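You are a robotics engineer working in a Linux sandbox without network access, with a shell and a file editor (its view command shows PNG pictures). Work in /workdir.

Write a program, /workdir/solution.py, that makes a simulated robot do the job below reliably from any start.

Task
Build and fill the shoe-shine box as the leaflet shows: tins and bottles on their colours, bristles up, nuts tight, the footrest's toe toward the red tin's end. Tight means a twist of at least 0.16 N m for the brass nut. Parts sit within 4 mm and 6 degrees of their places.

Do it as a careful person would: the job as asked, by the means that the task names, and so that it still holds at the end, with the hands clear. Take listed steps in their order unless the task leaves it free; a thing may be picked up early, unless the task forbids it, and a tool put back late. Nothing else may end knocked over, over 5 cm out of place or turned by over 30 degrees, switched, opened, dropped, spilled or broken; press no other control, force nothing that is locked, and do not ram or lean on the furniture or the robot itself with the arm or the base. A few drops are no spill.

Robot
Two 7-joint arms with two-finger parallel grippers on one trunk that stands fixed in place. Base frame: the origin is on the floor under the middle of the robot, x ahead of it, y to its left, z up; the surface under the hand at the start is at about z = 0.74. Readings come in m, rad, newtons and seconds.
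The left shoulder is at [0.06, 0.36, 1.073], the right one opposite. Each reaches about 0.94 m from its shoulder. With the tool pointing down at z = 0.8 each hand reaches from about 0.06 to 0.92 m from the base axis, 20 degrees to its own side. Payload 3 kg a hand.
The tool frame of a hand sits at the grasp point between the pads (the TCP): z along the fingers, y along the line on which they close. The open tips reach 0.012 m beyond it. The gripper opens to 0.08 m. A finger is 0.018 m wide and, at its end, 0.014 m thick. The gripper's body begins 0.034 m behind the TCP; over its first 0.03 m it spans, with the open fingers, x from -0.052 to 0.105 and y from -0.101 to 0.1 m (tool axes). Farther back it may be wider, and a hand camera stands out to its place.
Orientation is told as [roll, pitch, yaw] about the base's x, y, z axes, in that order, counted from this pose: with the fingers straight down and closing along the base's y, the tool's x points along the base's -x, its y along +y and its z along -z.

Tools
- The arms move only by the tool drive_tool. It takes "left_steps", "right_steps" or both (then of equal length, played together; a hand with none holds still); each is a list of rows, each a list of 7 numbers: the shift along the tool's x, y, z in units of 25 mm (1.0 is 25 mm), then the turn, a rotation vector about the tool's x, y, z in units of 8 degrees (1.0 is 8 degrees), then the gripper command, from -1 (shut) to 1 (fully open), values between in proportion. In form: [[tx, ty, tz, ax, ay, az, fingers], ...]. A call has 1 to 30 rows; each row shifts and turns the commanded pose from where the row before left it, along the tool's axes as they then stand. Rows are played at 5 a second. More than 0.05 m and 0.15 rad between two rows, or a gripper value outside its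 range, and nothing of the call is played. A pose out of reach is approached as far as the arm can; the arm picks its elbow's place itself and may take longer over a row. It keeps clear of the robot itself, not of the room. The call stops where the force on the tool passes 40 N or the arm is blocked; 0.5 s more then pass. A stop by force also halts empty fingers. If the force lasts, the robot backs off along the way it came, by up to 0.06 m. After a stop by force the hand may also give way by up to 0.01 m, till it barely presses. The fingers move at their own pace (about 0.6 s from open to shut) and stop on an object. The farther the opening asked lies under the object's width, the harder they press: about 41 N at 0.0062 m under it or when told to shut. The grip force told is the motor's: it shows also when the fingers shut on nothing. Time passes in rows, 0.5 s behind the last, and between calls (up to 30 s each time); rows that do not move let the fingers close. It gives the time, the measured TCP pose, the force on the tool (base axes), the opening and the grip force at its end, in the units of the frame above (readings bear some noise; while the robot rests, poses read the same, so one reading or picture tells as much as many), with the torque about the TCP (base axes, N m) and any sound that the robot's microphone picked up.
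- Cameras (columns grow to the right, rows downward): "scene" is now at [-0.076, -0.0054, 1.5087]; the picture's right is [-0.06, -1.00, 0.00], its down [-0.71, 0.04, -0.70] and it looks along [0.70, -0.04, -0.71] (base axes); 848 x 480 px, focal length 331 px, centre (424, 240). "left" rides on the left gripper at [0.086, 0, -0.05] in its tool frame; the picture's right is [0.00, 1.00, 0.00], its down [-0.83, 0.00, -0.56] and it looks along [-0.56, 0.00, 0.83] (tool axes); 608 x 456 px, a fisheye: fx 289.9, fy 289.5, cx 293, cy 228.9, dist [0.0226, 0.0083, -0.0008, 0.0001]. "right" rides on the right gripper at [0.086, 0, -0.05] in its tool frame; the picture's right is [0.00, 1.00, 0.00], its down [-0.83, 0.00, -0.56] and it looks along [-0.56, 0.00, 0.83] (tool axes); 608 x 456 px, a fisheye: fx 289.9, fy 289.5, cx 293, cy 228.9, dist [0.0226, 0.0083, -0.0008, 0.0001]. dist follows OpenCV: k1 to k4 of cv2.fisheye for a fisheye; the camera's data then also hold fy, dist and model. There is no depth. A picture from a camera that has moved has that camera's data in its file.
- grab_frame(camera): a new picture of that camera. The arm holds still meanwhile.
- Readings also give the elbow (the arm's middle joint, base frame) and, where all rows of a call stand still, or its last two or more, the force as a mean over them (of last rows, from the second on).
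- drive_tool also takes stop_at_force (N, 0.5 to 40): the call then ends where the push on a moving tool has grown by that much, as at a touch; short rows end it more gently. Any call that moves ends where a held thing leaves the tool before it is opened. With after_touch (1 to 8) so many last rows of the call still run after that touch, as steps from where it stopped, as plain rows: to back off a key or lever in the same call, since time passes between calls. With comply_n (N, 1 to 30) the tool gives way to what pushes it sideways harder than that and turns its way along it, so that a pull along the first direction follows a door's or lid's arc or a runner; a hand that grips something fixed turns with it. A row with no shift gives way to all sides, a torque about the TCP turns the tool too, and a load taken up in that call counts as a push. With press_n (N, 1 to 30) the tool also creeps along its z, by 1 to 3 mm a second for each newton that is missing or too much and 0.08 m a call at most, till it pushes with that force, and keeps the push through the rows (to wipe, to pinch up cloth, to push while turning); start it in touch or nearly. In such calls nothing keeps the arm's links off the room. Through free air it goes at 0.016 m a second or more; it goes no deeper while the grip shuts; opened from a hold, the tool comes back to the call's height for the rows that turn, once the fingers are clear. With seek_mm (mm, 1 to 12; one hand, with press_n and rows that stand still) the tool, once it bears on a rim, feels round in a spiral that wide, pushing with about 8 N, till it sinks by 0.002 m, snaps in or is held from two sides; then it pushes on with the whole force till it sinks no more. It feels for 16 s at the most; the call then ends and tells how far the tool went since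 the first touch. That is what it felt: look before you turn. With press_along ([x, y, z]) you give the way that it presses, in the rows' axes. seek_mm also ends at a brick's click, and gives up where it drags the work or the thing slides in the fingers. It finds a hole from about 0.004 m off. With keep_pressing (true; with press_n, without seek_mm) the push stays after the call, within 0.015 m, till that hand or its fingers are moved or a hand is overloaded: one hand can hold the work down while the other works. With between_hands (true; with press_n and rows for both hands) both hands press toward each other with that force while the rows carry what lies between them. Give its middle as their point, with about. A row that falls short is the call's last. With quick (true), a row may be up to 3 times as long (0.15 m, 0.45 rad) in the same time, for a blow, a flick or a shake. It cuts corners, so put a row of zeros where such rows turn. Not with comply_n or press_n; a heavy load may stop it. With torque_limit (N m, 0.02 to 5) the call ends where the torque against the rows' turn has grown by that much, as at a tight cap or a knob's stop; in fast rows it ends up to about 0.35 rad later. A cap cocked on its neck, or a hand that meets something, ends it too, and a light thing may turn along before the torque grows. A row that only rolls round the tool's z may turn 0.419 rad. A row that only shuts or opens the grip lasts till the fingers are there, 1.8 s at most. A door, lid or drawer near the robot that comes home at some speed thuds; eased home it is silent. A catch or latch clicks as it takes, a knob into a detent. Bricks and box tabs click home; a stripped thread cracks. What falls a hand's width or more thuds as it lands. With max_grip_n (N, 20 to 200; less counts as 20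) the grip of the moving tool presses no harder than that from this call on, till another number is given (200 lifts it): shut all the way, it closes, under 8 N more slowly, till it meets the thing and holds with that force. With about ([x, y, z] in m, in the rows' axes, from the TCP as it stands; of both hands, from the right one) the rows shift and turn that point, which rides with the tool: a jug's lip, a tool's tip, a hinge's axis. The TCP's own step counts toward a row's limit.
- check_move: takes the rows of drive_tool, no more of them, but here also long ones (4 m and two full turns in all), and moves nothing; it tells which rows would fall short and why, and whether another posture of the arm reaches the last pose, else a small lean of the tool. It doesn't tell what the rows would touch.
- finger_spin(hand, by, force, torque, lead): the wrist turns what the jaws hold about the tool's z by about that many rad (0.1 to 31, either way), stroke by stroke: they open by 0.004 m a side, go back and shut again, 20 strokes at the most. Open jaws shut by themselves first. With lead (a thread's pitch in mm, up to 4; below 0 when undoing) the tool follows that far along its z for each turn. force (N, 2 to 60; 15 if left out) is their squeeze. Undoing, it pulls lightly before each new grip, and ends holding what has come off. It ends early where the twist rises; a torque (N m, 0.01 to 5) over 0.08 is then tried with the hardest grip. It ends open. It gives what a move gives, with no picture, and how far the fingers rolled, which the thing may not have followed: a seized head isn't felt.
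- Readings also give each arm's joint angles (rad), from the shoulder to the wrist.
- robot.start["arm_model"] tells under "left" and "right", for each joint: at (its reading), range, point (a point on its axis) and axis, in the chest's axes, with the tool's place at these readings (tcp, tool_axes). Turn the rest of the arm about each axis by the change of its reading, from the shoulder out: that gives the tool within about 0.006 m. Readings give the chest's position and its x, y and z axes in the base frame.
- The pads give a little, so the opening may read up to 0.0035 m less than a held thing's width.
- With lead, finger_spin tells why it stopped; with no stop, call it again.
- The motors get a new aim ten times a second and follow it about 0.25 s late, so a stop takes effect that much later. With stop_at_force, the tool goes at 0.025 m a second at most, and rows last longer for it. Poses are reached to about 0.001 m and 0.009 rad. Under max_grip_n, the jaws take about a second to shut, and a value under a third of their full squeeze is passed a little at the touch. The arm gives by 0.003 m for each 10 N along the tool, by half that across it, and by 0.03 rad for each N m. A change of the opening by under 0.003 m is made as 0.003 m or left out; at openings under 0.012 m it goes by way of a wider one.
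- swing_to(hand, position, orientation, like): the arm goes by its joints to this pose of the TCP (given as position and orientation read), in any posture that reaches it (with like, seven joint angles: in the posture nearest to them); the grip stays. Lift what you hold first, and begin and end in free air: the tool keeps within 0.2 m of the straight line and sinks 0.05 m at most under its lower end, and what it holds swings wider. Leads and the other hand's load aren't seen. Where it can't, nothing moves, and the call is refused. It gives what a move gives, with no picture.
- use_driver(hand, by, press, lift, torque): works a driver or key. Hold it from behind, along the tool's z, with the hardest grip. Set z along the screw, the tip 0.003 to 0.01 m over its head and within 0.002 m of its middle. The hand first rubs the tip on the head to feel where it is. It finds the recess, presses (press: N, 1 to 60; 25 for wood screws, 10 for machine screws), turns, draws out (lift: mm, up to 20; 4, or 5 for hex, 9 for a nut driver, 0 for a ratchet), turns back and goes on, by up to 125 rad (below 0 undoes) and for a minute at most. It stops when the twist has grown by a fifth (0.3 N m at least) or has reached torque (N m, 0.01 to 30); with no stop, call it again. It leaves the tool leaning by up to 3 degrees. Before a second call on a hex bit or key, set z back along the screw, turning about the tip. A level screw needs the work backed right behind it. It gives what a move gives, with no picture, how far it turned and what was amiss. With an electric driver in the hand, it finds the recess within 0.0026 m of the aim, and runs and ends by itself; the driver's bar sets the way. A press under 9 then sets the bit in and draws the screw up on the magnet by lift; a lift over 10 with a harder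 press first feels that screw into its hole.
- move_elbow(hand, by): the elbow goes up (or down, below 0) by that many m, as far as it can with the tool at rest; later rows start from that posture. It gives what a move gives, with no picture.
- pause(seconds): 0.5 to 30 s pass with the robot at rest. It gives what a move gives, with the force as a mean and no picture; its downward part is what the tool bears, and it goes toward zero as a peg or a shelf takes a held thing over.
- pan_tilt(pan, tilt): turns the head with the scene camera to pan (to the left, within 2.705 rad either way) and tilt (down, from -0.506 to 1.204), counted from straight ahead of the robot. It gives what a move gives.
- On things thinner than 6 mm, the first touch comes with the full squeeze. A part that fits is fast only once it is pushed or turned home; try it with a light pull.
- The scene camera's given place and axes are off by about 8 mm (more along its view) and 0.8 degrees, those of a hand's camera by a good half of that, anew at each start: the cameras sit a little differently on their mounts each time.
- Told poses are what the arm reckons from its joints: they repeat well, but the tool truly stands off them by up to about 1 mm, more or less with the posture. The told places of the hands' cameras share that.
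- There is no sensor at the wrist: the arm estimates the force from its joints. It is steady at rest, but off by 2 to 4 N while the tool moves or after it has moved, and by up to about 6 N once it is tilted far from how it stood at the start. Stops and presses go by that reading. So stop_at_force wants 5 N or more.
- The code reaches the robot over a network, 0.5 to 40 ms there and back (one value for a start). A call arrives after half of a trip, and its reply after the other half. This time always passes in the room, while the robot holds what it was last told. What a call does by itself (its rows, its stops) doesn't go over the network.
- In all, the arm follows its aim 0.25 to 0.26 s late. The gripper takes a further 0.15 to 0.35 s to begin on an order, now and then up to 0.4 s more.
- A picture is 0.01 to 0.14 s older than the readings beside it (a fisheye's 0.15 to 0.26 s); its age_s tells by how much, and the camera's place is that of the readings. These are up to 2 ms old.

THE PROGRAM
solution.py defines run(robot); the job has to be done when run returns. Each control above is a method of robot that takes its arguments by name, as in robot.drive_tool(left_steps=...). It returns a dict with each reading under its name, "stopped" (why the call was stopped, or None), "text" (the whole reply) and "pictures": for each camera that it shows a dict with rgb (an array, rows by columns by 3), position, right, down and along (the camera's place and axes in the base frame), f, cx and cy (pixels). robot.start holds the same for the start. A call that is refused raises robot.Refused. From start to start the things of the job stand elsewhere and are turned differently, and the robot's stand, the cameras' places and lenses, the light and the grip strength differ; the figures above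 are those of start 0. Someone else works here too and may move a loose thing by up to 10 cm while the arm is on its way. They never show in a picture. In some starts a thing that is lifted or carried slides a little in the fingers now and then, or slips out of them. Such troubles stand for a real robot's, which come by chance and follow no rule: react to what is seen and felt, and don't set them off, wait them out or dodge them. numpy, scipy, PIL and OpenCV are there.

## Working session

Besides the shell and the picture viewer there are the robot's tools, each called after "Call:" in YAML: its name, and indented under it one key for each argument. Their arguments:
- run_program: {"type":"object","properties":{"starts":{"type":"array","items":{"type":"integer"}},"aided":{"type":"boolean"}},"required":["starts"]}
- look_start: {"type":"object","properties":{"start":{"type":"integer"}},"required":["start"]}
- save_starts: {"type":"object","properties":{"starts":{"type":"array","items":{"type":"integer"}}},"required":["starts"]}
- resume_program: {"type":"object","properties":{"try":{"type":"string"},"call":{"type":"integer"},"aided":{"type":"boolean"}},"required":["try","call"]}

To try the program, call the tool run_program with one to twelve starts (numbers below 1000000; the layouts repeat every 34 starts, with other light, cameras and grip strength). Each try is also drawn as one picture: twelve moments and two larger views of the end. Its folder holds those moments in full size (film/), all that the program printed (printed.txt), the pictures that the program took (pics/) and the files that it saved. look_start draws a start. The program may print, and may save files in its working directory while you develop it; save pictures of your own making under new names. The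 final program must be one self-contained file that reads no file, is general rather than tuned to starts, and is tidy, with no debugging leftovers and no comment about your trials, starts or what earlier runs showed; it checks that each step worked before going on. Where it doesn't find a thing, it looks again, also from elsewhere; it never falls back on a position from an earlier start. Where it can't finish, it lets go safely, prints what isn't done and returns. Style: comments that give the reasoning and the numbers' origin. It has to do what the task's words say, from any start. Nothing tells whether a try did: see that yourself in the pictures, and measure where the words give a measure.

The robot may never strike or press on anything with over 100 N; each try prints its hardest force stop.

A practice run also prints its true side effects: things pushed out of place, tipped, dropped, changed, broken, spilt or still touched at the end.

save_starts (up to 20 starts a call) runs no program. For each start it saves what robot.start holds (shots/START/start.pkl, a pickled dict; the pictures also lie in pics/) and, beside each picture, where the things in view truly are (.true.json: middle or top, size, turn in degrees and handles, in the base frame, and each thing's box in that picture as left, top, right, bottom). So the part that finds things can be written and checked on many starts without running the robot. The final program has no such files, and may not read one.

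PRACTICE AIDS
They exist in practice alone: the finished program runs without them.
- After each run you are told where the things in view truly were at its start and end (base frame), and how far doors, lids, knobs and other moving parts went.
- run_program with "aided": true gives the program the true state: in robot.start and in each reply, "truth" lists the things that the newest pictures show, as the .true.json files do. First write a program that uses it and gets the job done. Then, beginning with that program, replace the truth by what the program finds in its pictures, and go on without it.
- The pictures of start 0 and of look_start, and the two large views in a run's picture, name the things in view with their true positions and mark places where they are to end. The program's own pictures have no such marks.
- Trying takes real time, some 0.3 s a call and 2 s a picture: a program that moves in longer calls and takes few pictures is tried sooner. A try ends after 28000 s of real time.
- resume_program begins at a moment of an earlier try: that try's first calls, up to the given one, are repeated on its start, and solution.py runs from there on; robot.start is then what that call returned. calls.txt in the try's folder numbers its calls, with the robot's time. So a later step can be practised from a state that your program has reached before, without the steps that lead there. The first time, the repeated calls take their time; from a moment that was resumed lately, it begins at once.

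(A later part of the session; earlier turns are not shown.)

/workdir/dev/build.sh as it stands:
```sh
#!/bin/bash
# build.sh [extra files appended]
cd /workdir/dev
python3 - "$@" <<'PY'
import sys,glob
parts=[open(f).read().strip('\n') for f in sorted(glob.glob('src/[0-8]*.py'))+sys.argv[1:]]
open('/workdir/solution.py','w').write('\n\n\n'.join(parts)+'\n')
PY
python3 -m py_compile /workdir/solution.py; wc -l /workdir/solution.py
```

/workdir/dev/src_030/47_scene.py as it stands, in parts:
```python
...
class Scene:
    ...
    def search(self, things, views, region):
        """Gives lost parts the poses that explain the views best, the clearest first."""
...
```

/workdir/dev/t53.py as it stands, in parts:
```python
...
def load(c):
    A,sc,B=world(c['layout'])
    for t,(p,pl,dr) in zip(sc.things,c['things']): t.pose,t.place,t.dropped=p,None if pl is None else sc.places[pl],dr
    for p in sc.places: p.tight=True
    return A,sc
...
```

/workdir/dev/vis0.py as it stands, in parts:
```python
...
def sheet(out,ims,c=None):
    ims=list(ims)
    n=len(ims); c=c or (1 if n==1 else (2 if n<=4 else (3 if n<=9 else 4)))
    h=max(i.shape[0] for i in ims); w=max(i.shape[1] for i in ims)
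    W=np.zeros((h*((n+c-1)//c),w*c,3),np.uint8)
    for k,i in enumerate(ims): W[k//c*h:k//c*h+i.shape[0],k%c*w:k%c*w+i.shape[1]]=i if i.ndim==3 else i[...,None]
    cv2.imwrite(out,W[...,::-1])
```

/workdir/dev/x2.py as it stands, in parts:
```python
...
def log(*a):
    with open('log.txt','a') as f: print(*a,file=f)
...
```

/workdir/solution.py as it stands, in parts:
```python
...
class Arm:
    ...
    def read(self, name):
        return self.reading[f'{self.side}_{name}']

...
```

```bash
cd /workdir/dev; for s in 136 137 139 150 151 152; do echo == $s; python3 - $s <<'EOF'
import sys,re
L=[l.rstrip() for l in open(f'/workdir/runs/031_start{sys.argv[1]}/log.txt')]
last=None; show=0
for i,l in enumerate(L):
    if re.search(r'^\s*\d+\s+[\d.]+  carry ',l):
        last=l
        if show: print('   next:',l[:130]); show-=1
    if 'TROUBLE carry' in l:
        print(last[:130]); print('   ',re.sub(r'the commanded.*','',l)[:140]); show=1
    if ' found ' in l and i>30 and ' - ' not in l: print('   ',l[:100])
    if 'NOTRAVEL' in l or 'unwind' in l: print('   ',l[:100])
EOF
done
```

```text
== 136
     182  369.6   found brush [  66.2 -386.8  -13.4] t0.0 y91.7 0.50
     250  525.6   found dauber [ 157.5 -254.4  -14.2] t93.7 y91.1 0.49
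 250  525.6  carry dauber right c8.2 g[7. 0. 7.] l130 via [-131.9 -310.    -2.1] t94.0 y180.0
     260  553.4   TROUBLE carry the right arm was stopped: stopped in row 22 (right hand): the held thing left the tool; 
     273  578.9    found dauber [  98.1 -326.4   -1.6] t93.9 y-157.4 0.40
     283  608.9   found dauber [  96.7 -326.8   -2.3] t93.0 y-157.8 0.39
   next:  283  608.9  carry dauber right c2.6 g[-7.  0.  7.] l-100 via [-110.1 -352.7   -2.1] t94.0 y-80.0
     320  687.1    found dauber [-113.9 -348.3   -2.4] t92.6 y-171.6 0.43
 419  877.2  carry side board right c0.6 g[-30.   0.  35.] l-0 place
     430  902.2   TROUBLE carry the right arm was stopped: stopped in row 4 (right hand): the held thing left the tool; 
     444  934.9    found side board [-120.   298.1  -13.9] t0.3 y89.8 0.35
   next:  453  980.7  carry side board right c0.6 g[-30.   0.  35.] l-0 place
== 137
 152  308.0  carry brush right c1.3 g[ 0.  0. 17.] l10 place
     163  331.8   TROUBLE carry the right arm was stopped: stopped in row 25 (right hand): the held thing left the tool; 
     175  353.7    found brush [ 35.6 -66.5   0. ] t0.1 y-90.0 0.54
   next:  175  353.7  carry dauber right c0.0 g[ 0.  0. 42.] l-0 place
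 260  537.5  carry divider right c1.0 g[-36.   0.  33.] l-0 place
     271  562.9   TROUBLE carry the right arm was stopped: stopped in row 4 (right hand): the held thing left the tool; 
     285  597.1    found divider [-163.1  300.3  -13.4] t0.1 y90.0 0.60
   next:  285  597.1  carry divider right c1.0 g[-36.   0.  33.] l-0 place
 454  933.7  carry bridge left c0.9 g[ 0.   0.  17.5] l-0 place
     464  957.3   TROUBLE carry the left arm was stopped: stopped in row 4 (left hand): the held thing left the tool; 
     477  980.3    found bridge [-158.2   -0.1   -4.7] t0.1 y89.9 0.93
   next:  477  980.3  carry bridge left c1.0 g[ 0.  0. 20.] l-0 place
 477  980.3  carry bridge left c1.0 g[ 0.  0. 20.] l-0 place
     486 1007.9   TROUBLE carry the left arm was stopped: stopped in row 7 (left hand): the held thing left the tool; 
     499 1031.8    found bridge [-176.9    0.4   -4.9] t0.2 y83.0 0.93
   next:  499 1031.8  carry bridge left c0.9 g[ 0.  0. 20.] l-0 place
 598 1463.1  carry nut right c1.3 g[ 0.  0. 15.] l-0 place
     607 1484.4   TROUBLE carry the nut did not come up with the hand
     619 1507.7    found nut [-154.3 -304.9  -14. ] t0.0 y0.2 0.63
   next:  619 1507.7  carry nut right c1.3 g[ 0.  0. 15.] l-0 place
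 678 1812.7  carry footrest right c0.0 g[ 0.  0. 21.] l-0 place
     689 1838.2   TROUBLE carry the right arm was stopped: stopped in row 3 (right hand): the held thing left the tool; 
     702 1863.0    found footrest [  68.7 -337.3   17.4] t176.2 y-87.7 0.75
   next:  712 1895.6  carry footrest right c5.7 g[15.  0.  3.] l165 via [-99.7 -12.  280.5] t92.2 y5.0
== 139
 274  546.4  carry white bottle left c4.6 g[-4.   0.  73.5] l-50 place
     285  576.2   TROUBLE carry the left arm was stopped: stopped in row 5 (left hand): the held thing left the tool; 
     297  599.9    found white bottle [ -95.5 -230.5   -0.2] t89.6 y110.7 0.73
   next:  306  625.1  carry white bottle right c2.9 g[-4.  0. 14.] l-90 via [-153.3 -317.8   -0.1] t90.0 y36.6
 630 1369.8  carry nut right c1.9 g[ 0.  0. 15.] l-0 place
     639 1391.9   TROUBLE carry the nut did not come up with the hand
     652 1415.7    found nut [-164.5 -400.8  -12.6] t0.0 y-0.2 0.87
   next:  652 1415.7  carry nut right c1.9 g[ 0.  0. 15.] l-0 place
== 150
  41   71.6  carry red tin right c0.8 g[ 0.  0. 21.] l-0 place
      50  118.5   TROUBLE carry the right arm was stopped: stopped in row 5 (right hand): the held thing left the tool; 
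      63  142.4    found red tin [ -89.7 -385.4  -14. ] t0.0 y-0.1 0.49
   next:   73  168.6  carry red tin right c0.8 g[ 0.  0. 21.] l-0 place
 100  214.0  carry brown tin right c0.8 g[ 0.  0. 21.] l-0 place
     109  234.6   TROUBLE carry the brown tin did not come up with the hand
     122  258.1    found brown tin [ -90.1 -302.5  -13.9] t0.1 y0.0 0.67
   next:  122  258.1  carry brown tin right c0.9 g[ 0.  0. 21.] l-0 place
 178  357.0  carry brush right c0.6 g[ 0.  0. 17.] l-0 place
     189  386.0   TROUBLE carry the right arm was stopped: stopped in row 23 (right hand): the held thing left the tool; 
     202  410.4    found brush [ 37.6 -66.8   2.1] t0.2 y90.0 0.59
   next:  202  410.4  carry dauber right c0.0 g[ 0.  0. 42.] l-0 place
== 151
      92  200.4    found brown tin [-109.3 -225.5  -13.6] t0.2 y-0.0 0.53
     217  441.1    found brush [ -82.1 -263.6  -14. ] t0.2 y-87.4 0.44
 561 1061.9  carry nut right c1.0 g[ 0.  0. 17.] l-0 place
     573 1091.2   TROUBLE carry the right arm was stopped: stopped in row 10 (right hand): the held thing left the tool; 
     586 1115.3    found nut [-146.5 -437.4  -14. ] t0.0 y0.1 0.74
   next:  586 1115.3  carry nut right c1.0 g[ 0.  0. 17.] l-0 place
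     596 1146.2    NOTRAVEL left [-88.6  36.2 338.3] t135.0 y180.0 [-95.4  54.  338.4] t136.3 y-179.9 [2
== 152
  41   74.5  carry red tin right c0.8 g[ 0.  0. 21.] l-0 place
      61  144.1   TROUBLE carry the right arm was stopped: stopped in row 1 (right hand): the held thing left the tool; 
      79  180.5    found red tin [-38.4 -72.3   0. ] t0.1 y0.1 0.56
   next:   79  180.5  carry brown tin right c0.8 g[ 0.  0. 21.] l-0 place
 437  872.3  carry end board left c0.2 g[30.  0. 96.] l-0 place
     447  894.5   TROUBLE carry the left arm was stopped: stopped in row 5 (left hand): the held thing left the tool; 
     459  916.9    found end board [ 90.  334.2 -13.9] t0.2 y89.7 0.75
   next:  459  916.9  carry end board left c0.2 g[30.  0. 96.] l-0 place
 598 1432.4  carry nut right c1.1 g[ 0.  0. 15.] l-0 place
     610 1461.1   TROUBLE carry the right arm was stopped: stopped in row 10 (right hand): the held thing left the tool; 
     623 1484.4    found nut [ -99.8 -260.4    2.2] t179.1 y-0.1 0.64
   next:  632 1515.6  carry nut right c8.2 g[0. 0. 1.] l-180 via [-99.2  -9.1 238.1] t91.9 y-168.8
     694 1640.9    found nut [-180.7 -225.5  -14. ] t0.0 y-0.3 0.77
```

```bash
cd /workdir/dev; ./build.sh; python3 - <<'EOF'
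import ast,re,collections,tokenize,io
src=open('/workdir/solution.py').read(); t=ast.parse(src)
names=collections.Counter()
for n in ast.walk(t):
    if isinstance(n,ast.Name) and isinstance(n.ctx,ast.Load): names[n.id]+=1
    if isinstance(n,ast.Attribute) and isinstance(n.ctx,ast.Load): names[n.attr]+=1
for n in ast.walk(t):
    if isinstance(n,(ast.FunctionDef,ast.ClassDef)) and not names[n.name] and not n.name.startswith('__'): print('unused def',n.name)
    if isinstance(n,ast.Name) and isinstance(n.ctx,ast.Store) and not names[n.id] and n.id!='_': print('unused name',n.id,n.lineno)
    if isinstance(n,ast.Attribute) and isinstance(n.ctx,ast.Store) and not names[n.attr]: print('unused attr',n.attr,n.lineno)
    if isinstance(n,(ast.Import,ast.ImportFrom)):
        for a in n.names:
            if not names[a.asname or a.name]: print('unused import',a.name)
for f in ast.walk(t):
    if isinstance(f,ast.FunctionDef):
        used={n.id for n in ast.walk(f) if isinstance(n,ast.Name) and isinstance(n.ctx,ast.Load)}
        for a in f.args.args+f.args.kwonlyargs:
            if a.arg not in used and a.arg not in('self','_'): print('unused arg',f.name,a.arg)
        for n in ast.walk(f):
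            if isinstance(n,ast.Name) and isinstance(n.ctx,ast.Store) and n.id not in used and n.id!='_': print('unused local',f.name,n.id)
for i,l in enumerate(src.split('\n'),1):
    if re.search(r'(#|""").*\b(starts?|trial|trials|tried|runs?|earlier|practice|debug|truth|layouts?|sim\w*|TODO)\b',l): print(i,l.strip()[:170])
print(max(len(l) for l in src.split('\n')), sum(len(l)>140 for l in src.split('\n')), len(re.findall(r'open\(|pickle|print\(',src)))
EOF
grep -n 'print(\|open(' /workdir/solution.py
```

```text
2604 /workdir/solution.py
unused def run
448 # about 2 grey levels per px; an edge that runs at a slant to the outline is another one.
574 """Points on the x-y plane of a pose: rows run along x, columns along y."""
823 """The evidence for marks at many pixels each (last axis but one), where their edges run in these directions."""
883 """The first count of the poses that each put one of a thing's points this far from where the earlier ones do."""
1166 # The odd stances are many, so they are tried only round the spot where a part fell, and only in need.
1589 """The poses, each turned by all of a part's symmetries. A round part starts from the roll at which the fingers close level."""
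1612 # What has gone wrong once is tried from another side: 15 mm or 30 degrees make a difference.
1766 # A nut is run down in the grip that brought it, unless it lay on its side and so is held aslant.
1842 # It slides in the plane of that face. It may go on touching what it lies on, but not run into anything or over an edge.
2497 # at once or, as weak fingers slide round a tight nut, with the whole thread run down.
143 3 4
2578:                print(f'Trying again: {trouble}.')
2591:                print(f'The {arm.side} hand is not back at its side: {trouble}.')
2601:        print(f'Stopped: {error!r}.')
2604:    print('Not done: ' + ', '.join(left) + '.' if left else 'The box is built and filled.')
```

```bash
cd /workdir/dev; cat src/20_shapes.py src/40_world.py | cut -c1-200
```

```text
# ---------------------------------------------------------------------------
# The kit. All sizes are in mm and were measured in close pictures of the parts.
# A part's origin is the middle of the face that it stands on in the box.
# ---------------------------------------------------------------------------


def tin(colour):
    return Shape(rod(25, 0, 12, 'metal'), rod(25.75, 12, 21.5, colour), disc(20.5, 22.3))


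def bottle(colour):
    return Shape(rod(13.8, 0, 52.5, colour), rod(13.8, 52.5, 60.5, colour, top=9.5, rims=(False, False)),
                 rod(10.8, 60.5, 76.7, 'black'))


def plank(length, thickness, height, colour, *more):
    return Shape(block(-length / 2, length / 2, -thickness / 2, thickness / 2, 0, height, colour), *more)


STUD_Y, STUD_TOP, END_HEIGHT, BRIDGE_HEIGHT, PEG_X, PEG_LENGTH = 128, 138, 110, 14, 30, 12
SOLE = np.array([(77.4, 7.7), (72.4, 16), (62.6, 19.1), (30.9, 26), (22, 25.8), (-70, 18.6), (-74, 11.8)])
SOLE = np.vstack([SOLE, SOLE[::-1] * (1, -1)])

SHAPES = {
    'black tin': tin('black'), 'brown tin': tin('brown'), 'red tin': tin('red'),
    'blue bottle': bottle('blue'), 'white bottle': bottle('white'),
    'dauber': Shape(rod(10.8, 0, 8.5, 'felt'), rod(11, 8.5, 12.2, 'beech', rims=(True, False)),
                    rod(11, 12.2, 22.8, 'beech', top=7.2, rims=(False, False)),
                    rod(7.2, 22.8, 56.4, 'beech', top=7.8, rims=(False, True))),
    'brush': Shape(block(-41, 41, -13.6, 13.6, 0, 13.5, 'beech', rims=(True, False)),
                   Solid(oblong(-36.4, 36.4, -10.7, 10.7), oblong(-37.2, 37.2, -11.3, 11.3), 13.5, 32.4, 'black')),
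    'nut': Shape(rod(8.4, 0, 5.5, 'brass'), rod(12.95, 5.5, 16, 'brass'), disc(2.8, 16)),
    'divider': plank(232.7, 5.7, 31, 'beech'),
    'side board': plank(229.3, 5.7, 42, 'walnut'),
    'end board': plank(132, 11.7, END_HEIGHT, 'walnut', rod(2.8, END_HEIGHT, STUD_TOP, 'steel')),
    'bridge': plank(286, 36, BRIDGE_HEIGHT, 'walnut', *[disc(radius, BRIDGE_HEIGHT, end * x) for end in (-1, 1)
                                                         for radius, x in ((3.4, STUD_Y), (4.1, PEG_X))]),
    # The toe points along x. The pegs reach below the origin, into the bridge.
    'footrest': Shape(rod(3.6, -PEG_LENGTH, 0, 'steel', PEG_X), rod(3.6, -PEG_LENGTH, 0, 'steel', -PEG_X),
                      block(-37.2, 37.2, -7.5, 7.5, 0, 18.4, 'steel'), Solid(SOLE, SOLE, 18.4, 25.4, 'steel'),
                      block(-35.3, -30.8, -19.2, 19.2, 25.4, 33.4, 'steel')),
}

# The box's axes: origin in the middle of the base's top, y along the box, the tins' row at -x.
SEATS = {'black tin': (-37, 73), 'brown tin': (-37, 0), 'red tin': (-37, -73),
         'white bottle': (41, 88), 'blue bottle': (41, 42), 'dauber': (41, -1), 'brush': (37, -66.5)}
RING_HEIGHT, FRAME_HEIGHT, FORK_HEIGHT, POST_HEIGHT = 6.3, 7, 16, 42


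def base_shape():
    solids = [block(-92.4, 92.4, -144.2, 144.2, -14, 0, 'walnut')]
    for name, paint, colour in (('black tin', 23, 'black'), ('brown tin', 23, 'brown'), ('red tin', 23, 'red'),
                                ('white bottle', 11, 'white'), ('blue bottle', 11, 'blue'), ('dauber', 8, 'felt')):
        x, y = SEATS[name]
        solids += [rod(paint + 7.4, 0, RING_HEIGHT, None, x, y, hiding=False), disc(paint + 5, RING_HEIGHT, x, y),
                   disc(paint, 0.6, x, y, colour)]
    x, y = SEATS['brush']
    for end in (-1, 1):
        solids += [block(x - 18, x + 18, y + end * 42.7, y + end * 45.3, 0, FRAME_HEIGHT),
                   block(-7.4, 7.4, end * 117.6, end * 120.8, 0, FORK_HEIGHT)]
        for side in (-1, 1):
            solids += [block(x + side * 15.4, x + side * 18, y + end * 14.3, y + end * 42.7, 0, FRAME_HEIGHT),
                       block(side * 3.8, side * 7.4, end * 105.2, end * 117.6, 0, FORK_HEIGHT)]
            # A corner post, and the cheeks of its slots for a side board and an end board.
            solids += [block(side * x0, side * x1, end * y0, end * y1, 0, POST_HEIGHT) for x0, x1, y0, y1 in
                       ((67.1, 84.9, 117, 138.9), (67.1, 72.6, 109.1, 117), (79.4, 84.9, 109.1, 117),
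                        (59.1, 67.1, 117, 121.4), (59.1, 67.1, 134.5, 138.9))]
    return Shape(*solids)


BASE = base_shape()

# Each material from shade over plain light to glare, as a camera gives it once its colours are
# scaled so that the work board reads BOARD_COLOUR. Shade is warm, as its light comes off the board.
BOARD_COLOUR = np.array([185, 150, 105])
COLOURS = {
    'black': [(30, 24, 18), (41, 31, 19), (56, 52, 47), (80, 73, 69), (112, 107, 100)],
    'brown': [(55, 28, 13), (102, 66, 43), (129, 73, 38), (149, 96, 68), (180, 140, 118), (235, 212, 200)],
    'red': [(88, 26, 19), (118, 43, 33), (150, 35, 28), (150, 55, 44), (174, 68, 62), (196, 120, 107), (240, 190, 185)],
    'blue': [(43, 47, 55), (43, 53, 72), (50, 72, 112), (80, 103, 145), (119, 101, 77)],
    'white': [(94, 78, 55), (125, 108, 84), (164, 151, 131), (225, 220, 210)],
    'felt': [(75, 58, 36), (92, 84, 68), (130, 120, 102), (175, 165, 148)],
    'beech': [(70, 50, 28), (95, 66, 34), (130, 94, 54), (198, 154, 98), (205, 168, 120)],
    'walnut': [(50, 30, 17), (75, 43, 22), (110, 66, 42), (143, 92, 65), (160, 122, 102)],
    'brass': [(116, 75, 19), (150, 110, 35), (200, 160, 45), (184, 145, 69), (235, 220, 120)],
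    'steel': [(87, 83, 79), (135, 124, 108), (147, 143, 137), (215, 212, 208)],
    'metal': [(78, 60, 37), (108, 84, 54), (90, 86, 80), (170, 165, 158)],
    'board': [(126, 99, 68), (160, 130, 92), (188, 151, 104), (204, 168, 121)],
    'table': [(114, 111, 105), (157, 155, 150), (175, 173, 168)],
}


def hand_blocks(opening):
    """The hand as blocks in the tool's axes (x0, x1, y0, y1, z0, z1), from the robot's description and pictures of it."""
    g = opening / 2 / MM
    finger = [(-9, 9, g, g + 14, -8, 12), (-10, 10, g + 2, g + 20, -18, -5), (-10.5, 10.5, g + 6, g + 26, -34, -14)]
    return np.array(finger + [(x0, x1, -y1, -y0, z0, z1) for x0, x1, y0, y1, z0, z1 in finger] + [
        (-22, 22, -101, 101, -105, -34),     # body
        (-52, -22, -17, 17, -82, -42),       # plug
        (66, 107, -19, 19, -82, -43),        # camera
        (22, 82, -19, 19, -100, -66),        # its strut
        (-46, 95, -46, 46, -165, -105),      # last link with its nose
        (-50, 50, -50, 50, -260, -165)])     # wrist


@functools.cache
def hand_shape(millimetres, whole=False):
    """The hand at an opening: all of it, or the part that its own camera sees."""
    return Shape(*[block(*sides) for sides in hand_blocks(millimetres * MM)[:None if whole else 7]])
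# ---------------------------------------------------------------------------
# What stands where
# ---------------------------------------------------------------------------

BOARD_Z, TABLE_Z = -14 * MM, -26 * MM   # the work board that the kit lies on, and the table
WORK_BOARD = Shape(block(-205, 134, -440, 440, -26, -14, 'beech'))
LEAFLET = Shape(Solid(oblong(0, 186, -210, 210), oblong(145, 148, -210, 210), 0, 265, 'white'))

# The racks are part of the work board. Each is given by the pose of the part that stands in it.
ALONG_Y = turn(z=90 * DEG)
RACKS = [(kind, shift(x * MM, y * MM, z * MM) @ ALONG_Y) for kind, x, y, z in (
    ('divider', -165, 300, -14), ('side board', -115, 300, -14), ('side board', -65, 300, -14),
    ('end board', 5, 255, -14), ('end board', 90, 355, -14), ('bridge', -160, 0, -4))]
SOCKETS = shift(0, -340 * MM, 0) @ turn(z=-90 * DEG)
FITTINGS = Shape(
    *[block(x - 10, x + 10, y + end * reach - 7, y + end * reach + 7, -14, 2) for end in (-1, 1) for x, y, reach in
      ((-165, 300, 97), (-115, 300, 97), (-65, 300, 97), (5, 255, 50), (90, 355, 50))],
    *[block(-186, -134, end * 80 - 5, end * 80 + 5, -14, 4) for end in (-1, 1)],
    *[rod(8.5, -14, 0, None, 0, y) for y in (-310, -370)],
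    *[rod(4, -14, -2, None, -165, y) for y in (-345, -400)])
BIN = Shape(block(20, 260, 470, 660, -26, 110))


def ground(points):
    """The height of the base, the work board or the table under each point."""
    x, y = points[..., 0], points[..., 1]
    on_base = (abs(x) < BASE.high[0]) & (abs(y) < BASE.high[1])
    on_board = (x > WORK_BOARD.low[0]) & (x < WORK_BOARD.high[0]) & (abs(y) < WORK_BOARD.high[1])
    return np.where(on_base, 0.0, np.where(on_board, BOARD_Z, TABLE_Z))


def rested(shape, pose):
    """The pose, raised if it sinks into the ground."""
    corners = carry(pose, shape.corners)
    return shift(z=max(0.0, (ground(corners) - corners[:, 2]).max())) @ pose


class Thing:
    """A part or a fixture. pose is None while it is lost; place is where it sits in the box, once it does."""

    def __init__(self, kind, pose=None, shape=None):
        self.kind, self.pose, self.place = kind, pose, None
        self.shape = shape or SHAPES[kind]
        self.last_seen = self.last_place = None
        self.clear = True      # it looked as it should when it was found
        self.sure = False      # confirmed from close by and from several sides
        self.dropped = False   # it may have fallen, and so may lie any way up
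        # Once in its place it is not doubted. A tin cannot topple out of its ring, and hardly shows in the box's shade.
        self.trusted = 'tin' in kind

    @property
    def centre(self):
        return carry(self.pose, self.shape.centre)

    def lose(self, dropped=False):
        self.last_seen, self.last_place, self.dropped = self.centre, self.place, self.dropped or dropped
        self.pose, self.place, self.sure = None, None, False


class Obstacles:
    """Points on everything that stands above the ground, and the tool poses at which something went wrong before."""

    def __init__(self, things, failures):
        self.failures = failures
        points = np.vstack([carry(t.pose, t.shape.points) for t in things if t.pose is not None] +
                           [WORK_BOARD.edges[:, :3]])
        # The flat tops of base and board are left to ground(), which is exact and quicker.
        flat = (abs(points[:, 2] - ground(points)) < MM) & (abs(ground(points + 6 * MM) - ground(points - 6 * MM)) < MM)
        points = points[~flat & (points[:, 2] > TABLE_Z)]
        # Sorted along y, those near a pose are quickly picked out.
        self.points = np.asfortranarray(points[np.argsort(points[:, 1])])

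    def clearance(self, pose, blocks, enough=12 * MM, standing=False):
        """The least distance, up to enough, between these blocks at a pose and anything else (but the ground, if they stand on it)."""
        corners = carry(pose, blocks[:, CORNERS])
        least = enough if standing else min(enough, (corners[..., 2] - ground(corners)).min())
        low, high = corners.min((0, 1)) - enough, corners.max((0, 1)) + enough
        near = self.points[slice(*np.searchsorted(self.points[:, 1], (low[1], high[1])))]
        near = near[(near[:, 0] > low[0]) & (near[:, 0] < high[0]) & (near[:, 2] > low[2]) & (near[:, 2] < high[2])]
        return min(least, block_distance(carry(inverse(pose), near), blocks))


CORNERS = np.array([(x, y, z) for x in (0, 1) for y in (2, 3) for z in (4, 5)])


def block_distance(points, blocks):
    if len(points) == 0:
        return np.inf
    outside = [np.maximum(blocks[:, 2 * k, None] - points[:, k], points[:, k] - blocks[:, 2 * k + 1, None]) for k in range(3)]
    return np.maximum(np.maximum(outside[0], outside[1]), outside[2]).min()


def blocks_apart(one, other, pose):
    """The least gap between two sets of blocks, the other at this pose in the axes of the one."""

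    def gaps(fixed, moved, pose):
        corners = carry(pose, moved[:, CORNERS])
        return np.maximum(fixed[:, None, ::2] - corners.max(1), corners.min(1) - fixed[:, None, 1::2]).max(-1)

    return np.maximum(gaps(one, other, pose), gaps(other, one, inverse(pose)).T).min()


def padded_hand(opening):
    """The hand's blocks in metres. Parts far from the fingers stray more when the hand is a little turned."""
    pads = np.array([0.5] * 6 + [3, 3, 4, 4, 8, 12])
    return (hand_blocks(opening) + pads[:, None] * (-1, 1, -1, 1, -1, 1)) * MM


def bounding_block(shape):
    return np.stack([shape.low, shape.high], 1).reshape(1, 6)
```

```bash
cd /workdir/dev; cat st.py; cat > t66.py <<'EOF'
import sys,glob,pickle,re
sys.path.insert(0,'/workdir')
from solution import *
seen={}
for d in sorted(glob.glob('/workdir/runs/03[01]_start*')+glob.glob('/workdir/runs/02[1-8]_start*')):
    n=int(d.split('start')[1])%34
    if n in seen: continue
    try: r=pickle.load(open(d+'/v_002.pkl','rb')); box=pickle.load(open(d+'/v_005.pkl','rb'))
    except Exception as e: continue
    seen[n]=d
print(sorted(seen)); print(list(r['view'].keys()))
EOF
python3 t66.py; sed -n '/^class View/,/def clear/p' src/30_vision.py
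```

```text
# load a logged state: A, sc = state(run, n)
from lib import *
class Fake:
    Refused=RuntimeError
    def __init__(s,start): s.start=start
def state(run,n=None):
    fs=sorted(glob.glob('/workdir/runs/%s/v_*.pkl'%run)); d=pickle.load(open(fs[-1] if n is None else '/workdir/runs/%s/v_%03d.pkl'%(run,n),'rb'))
    start=pickle.load(open('/workdir/shots/0/start.pkl','rb'))
    A=[Arm(Fake(dict(start)),s) for s in('right','left')]; A[0].other,A[1].other=A[::-1]
    for a in A:
        a.box=d['box']; P=a.box@a.park; a.reading={**a.reading,a.side+'_position':P[:3,3].tolist(),a.side+'_orientation':[0,0,0]}; a.told_aim=a.told
        a.reading[a.side+'_elbow']=carry(a.box,a.balls(a.pose)[-1]).tolist()
    sc=Scene(); sc.base.pose=d['base']; sc.leaflet.pose=d['leaflet']
    for t,(k,p,pl) in zip(sc.things,d['things']): t.pose=p
    sc.take_stock(); sc.take_stock()
    return A,sc,d
def ps(T): return '-' if T is None else '%s t%.1f y%.1f'%((T[:3,3]*1000).round(),tilt(T)/DEG,heading(T[:2,0])/DEG)
[0, 1, 2, 3, 4, 5, 6, 7, 8, 9, 10, 11, 12, 13, 14, 15, 16, 17, 18, 19, 20, 21, 22, 25, 26, 27, 29, 30, 31, 32, 33]
['gain', 'told', 'mount', 'focal', 'middle', 'fisheye']
class View:
    """One picture with its camera. mount is the correction of the camera's told place, gain that of its colours."""

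    def __init__(self, picture, mount, in_front=(), gain=1.0):
        self.rgb, self.gain = picture['rgb'].astype(np.float32), gain
        self.told = frame(picture['position'])
        axes = np.stack([picture['right'], picture['down'], picture['along']], 1)
        self.told[:3, :3] = Rotation.from_matrix(axes).as_matrix()
        self.mount, self.in_front = mount, list(in_front)
        self.focal = np.array([picture['f'], picture.get('fy', picture['f'])])
        self.middle = np.array([picture['cx'], picture['cy']])
        self.fisheye = picture.get('dist')
        self.smooth = cv2.GaussianBlur(self.rgb, (0, 0), 0.7)
        self.slopes = [cv2.Sobel(self.smooth, cv2.CV_32F, *axis, scale=1 / 8) for axis in ((1, 0), (0, 1))]

    @property
    def pose(self):
        return self.told @ self.mount

    def evidence(self):
        return evidence_of(self)

    def rebase(self, axes):
        """Expresses the view in new axes, which are given in the old ones."""
        self.told = inverse(axes) @ self.told
        self.in_front = [(shape, inverse(axes) @ pose) for shape, pose in self.in_front]

    def pixels(self, local):
        """Pixels of points given in the camera's axes."""
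        if self.fisheye is None:
            return local[..., :2] / np.maximum(local[..., 2:], 1e-6) * self.focal + self.middle
        radius = np.hypot(local[..., 0], local[..., 1]) + 1e-12
        angle = np.arctan2(radius, local[..., 2])
        k, square = self.fisheye, angle * angle
        bent = angle * (1 + square * (k[0] + square * (k[1] + square * (k[2] + square * k[3]))))
        return local[..., :2] * (bent / radius)[..., None] * self.focal + self.middle

    def project(self, points):
        return self.pixels(carry(inverse(self.pose), points))

    def rays(self, pixels):
        """The directions in which these pixels of a fisheye look."""
        angles = np.linspace(0, 1.5, 100)
        bent = self.pixels(np.c_[np.sin(angles), 0 * angles, np.cos(angles)])[:, 0]
        flat = (pixels - self.middle) / self.focal
        angle = np.interp(np.linalg.norm(flat, axis=-1), (bent - self.middle[0]) / self.focal[0], angles)[..., None]
        return np.concatenate([unit(flat) * np.sin(angle), np.cos(angle)], -1) @ self.pose[:3, :3].T

    def shows(self, pixels):
        """The fisheye's picture is black beyond 1.1 focal lengths from its middle."""
        rows, columns = self.rgb.shape[:2]
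        inside = (pixels >= 3).all(-1) & (pixels[..., 0] < columns - 4) & (pixels[..., 1] < rows - 4)
        if self.fisheye is not None:
            inside &= np.linalg.norm((pixels - self.middle) / self.focal, axis=-1) < 1.07
        return inside

    def clear(self, points, others=()):
```

```bash
cd /workdir/dev; cat > t66.py <<'EOF'
import sys,glob,pickle,re
import numpy as np, cv2
seen={}
for d in sorted(glob.glob('/workdir/runs/0*_start*'),reverse=True):
    n=int(d.split('start')[1])%34
    if n in seen: continue
    try: r=pickle.load(open(d+'/v_001.pkl','rb')); r=pickle.load(open(d+'/v_003.pkl','rb')); r['png']
    except Exception as e: continue
    seen[n]=cv2.imdecode(r['png'],1)
print(sorted(set(range(34))-set(seen)))
tiles=[]
for n in range(36):
    im=seen.get(n)
    t=np.zeros((150,200,3),np.uint8) if im is None else cv2.resize(im[40:340,93:493,::-1],(200,150),interpolation=cv2.INTER_AREA).copy()
    cv2.putText(t,str(n),(3,16),0,0.55,(0,255,255),2); tiles.append(t)
cv2.imwrite('/tmp/sheet.png',np.vstack([np.hstack(tiles[i:i+6]) for i in range(0,36,6)]))
EOF
python3 t66.py
```

```text
[23, 24]
```

View /tmp/sheet.png

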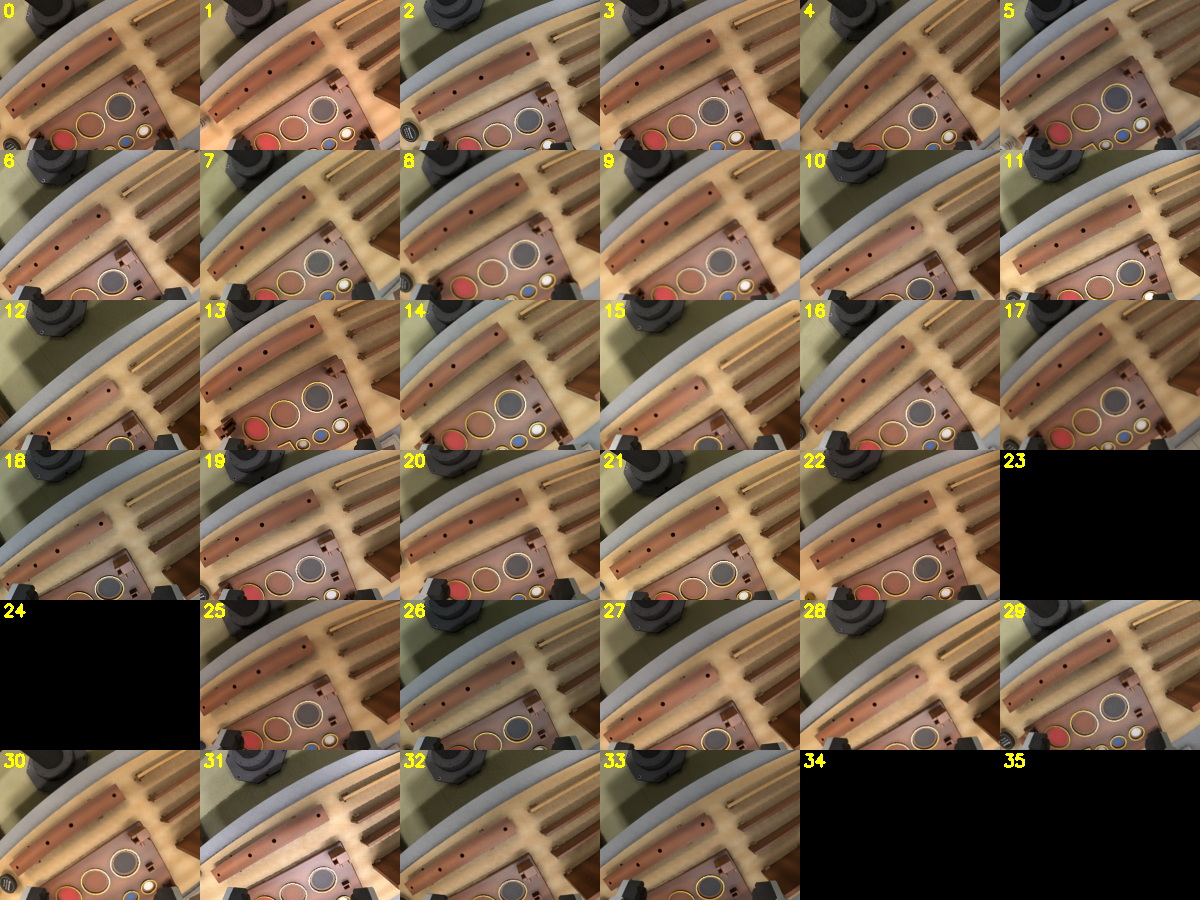

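```bash
cd /workdir; head -26 solution.py; tail -14 solution.py; grep -c 'pickle\|Spy\|truth' solution.py; cp solution.py dev/final_a.py; md5sum solution.py
```

```text
"""Builds and fills the shoe-shine box.

The kit's parts are modelled by their shapes and colours. The head camera finds the base roughly; each hand's camera then
looks at it from four sides, which gives that arm the box's pose and its own camera's errors. The loose parts are found by
matching their shapes in the hands' pictures.

The leaflet's steps follow in their order: tins; brush, dauber and bottles; divider; side boards; end boards; bridge; nuts;
footrest. For each part a planner picks the hand and the grasp that have room both where the part stands and where it goes.
The part is looked at before it is taken, in the fingers, and once it is placed, and it is lowered until it is felt to sit.
The nuts are run down until they stand a tight nut's twist.

The job keeps no script of moves, only a scene of what is where. After a slip, a fall or a part that was moved, the scene is
brought up to date by looking, and the first step that is not done is planned anew.
"""

import functools
import itertools

import cv2
import numpy as np
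from scipy.ndimage import maximum_filter
from scipy.optimize import least_squares
from scipy.spatial import cKDTree
from scipy.spatial.transform import Rotation


                print(f'The {arm.side} hand is not back at its side: {trouble}.')


def run(robot):
    job = Job(robot)
    try:
        job.survey()
        job.build()
    except Exception as error:
        # Whatever has ended the job, the hands must not be left in the work.
        print(f'Stopped: {error!r}.')
    job.withdraw()
    left = [place.kind for place in job.scene.places if not place.is_done(job.scene)]
    print('Not done: ' + ', '.join(left) + '.' if left else 'The box is built and filled.')
0
6c5b3b099c28f78e3f52135d4a42e1ee  solution.py
```

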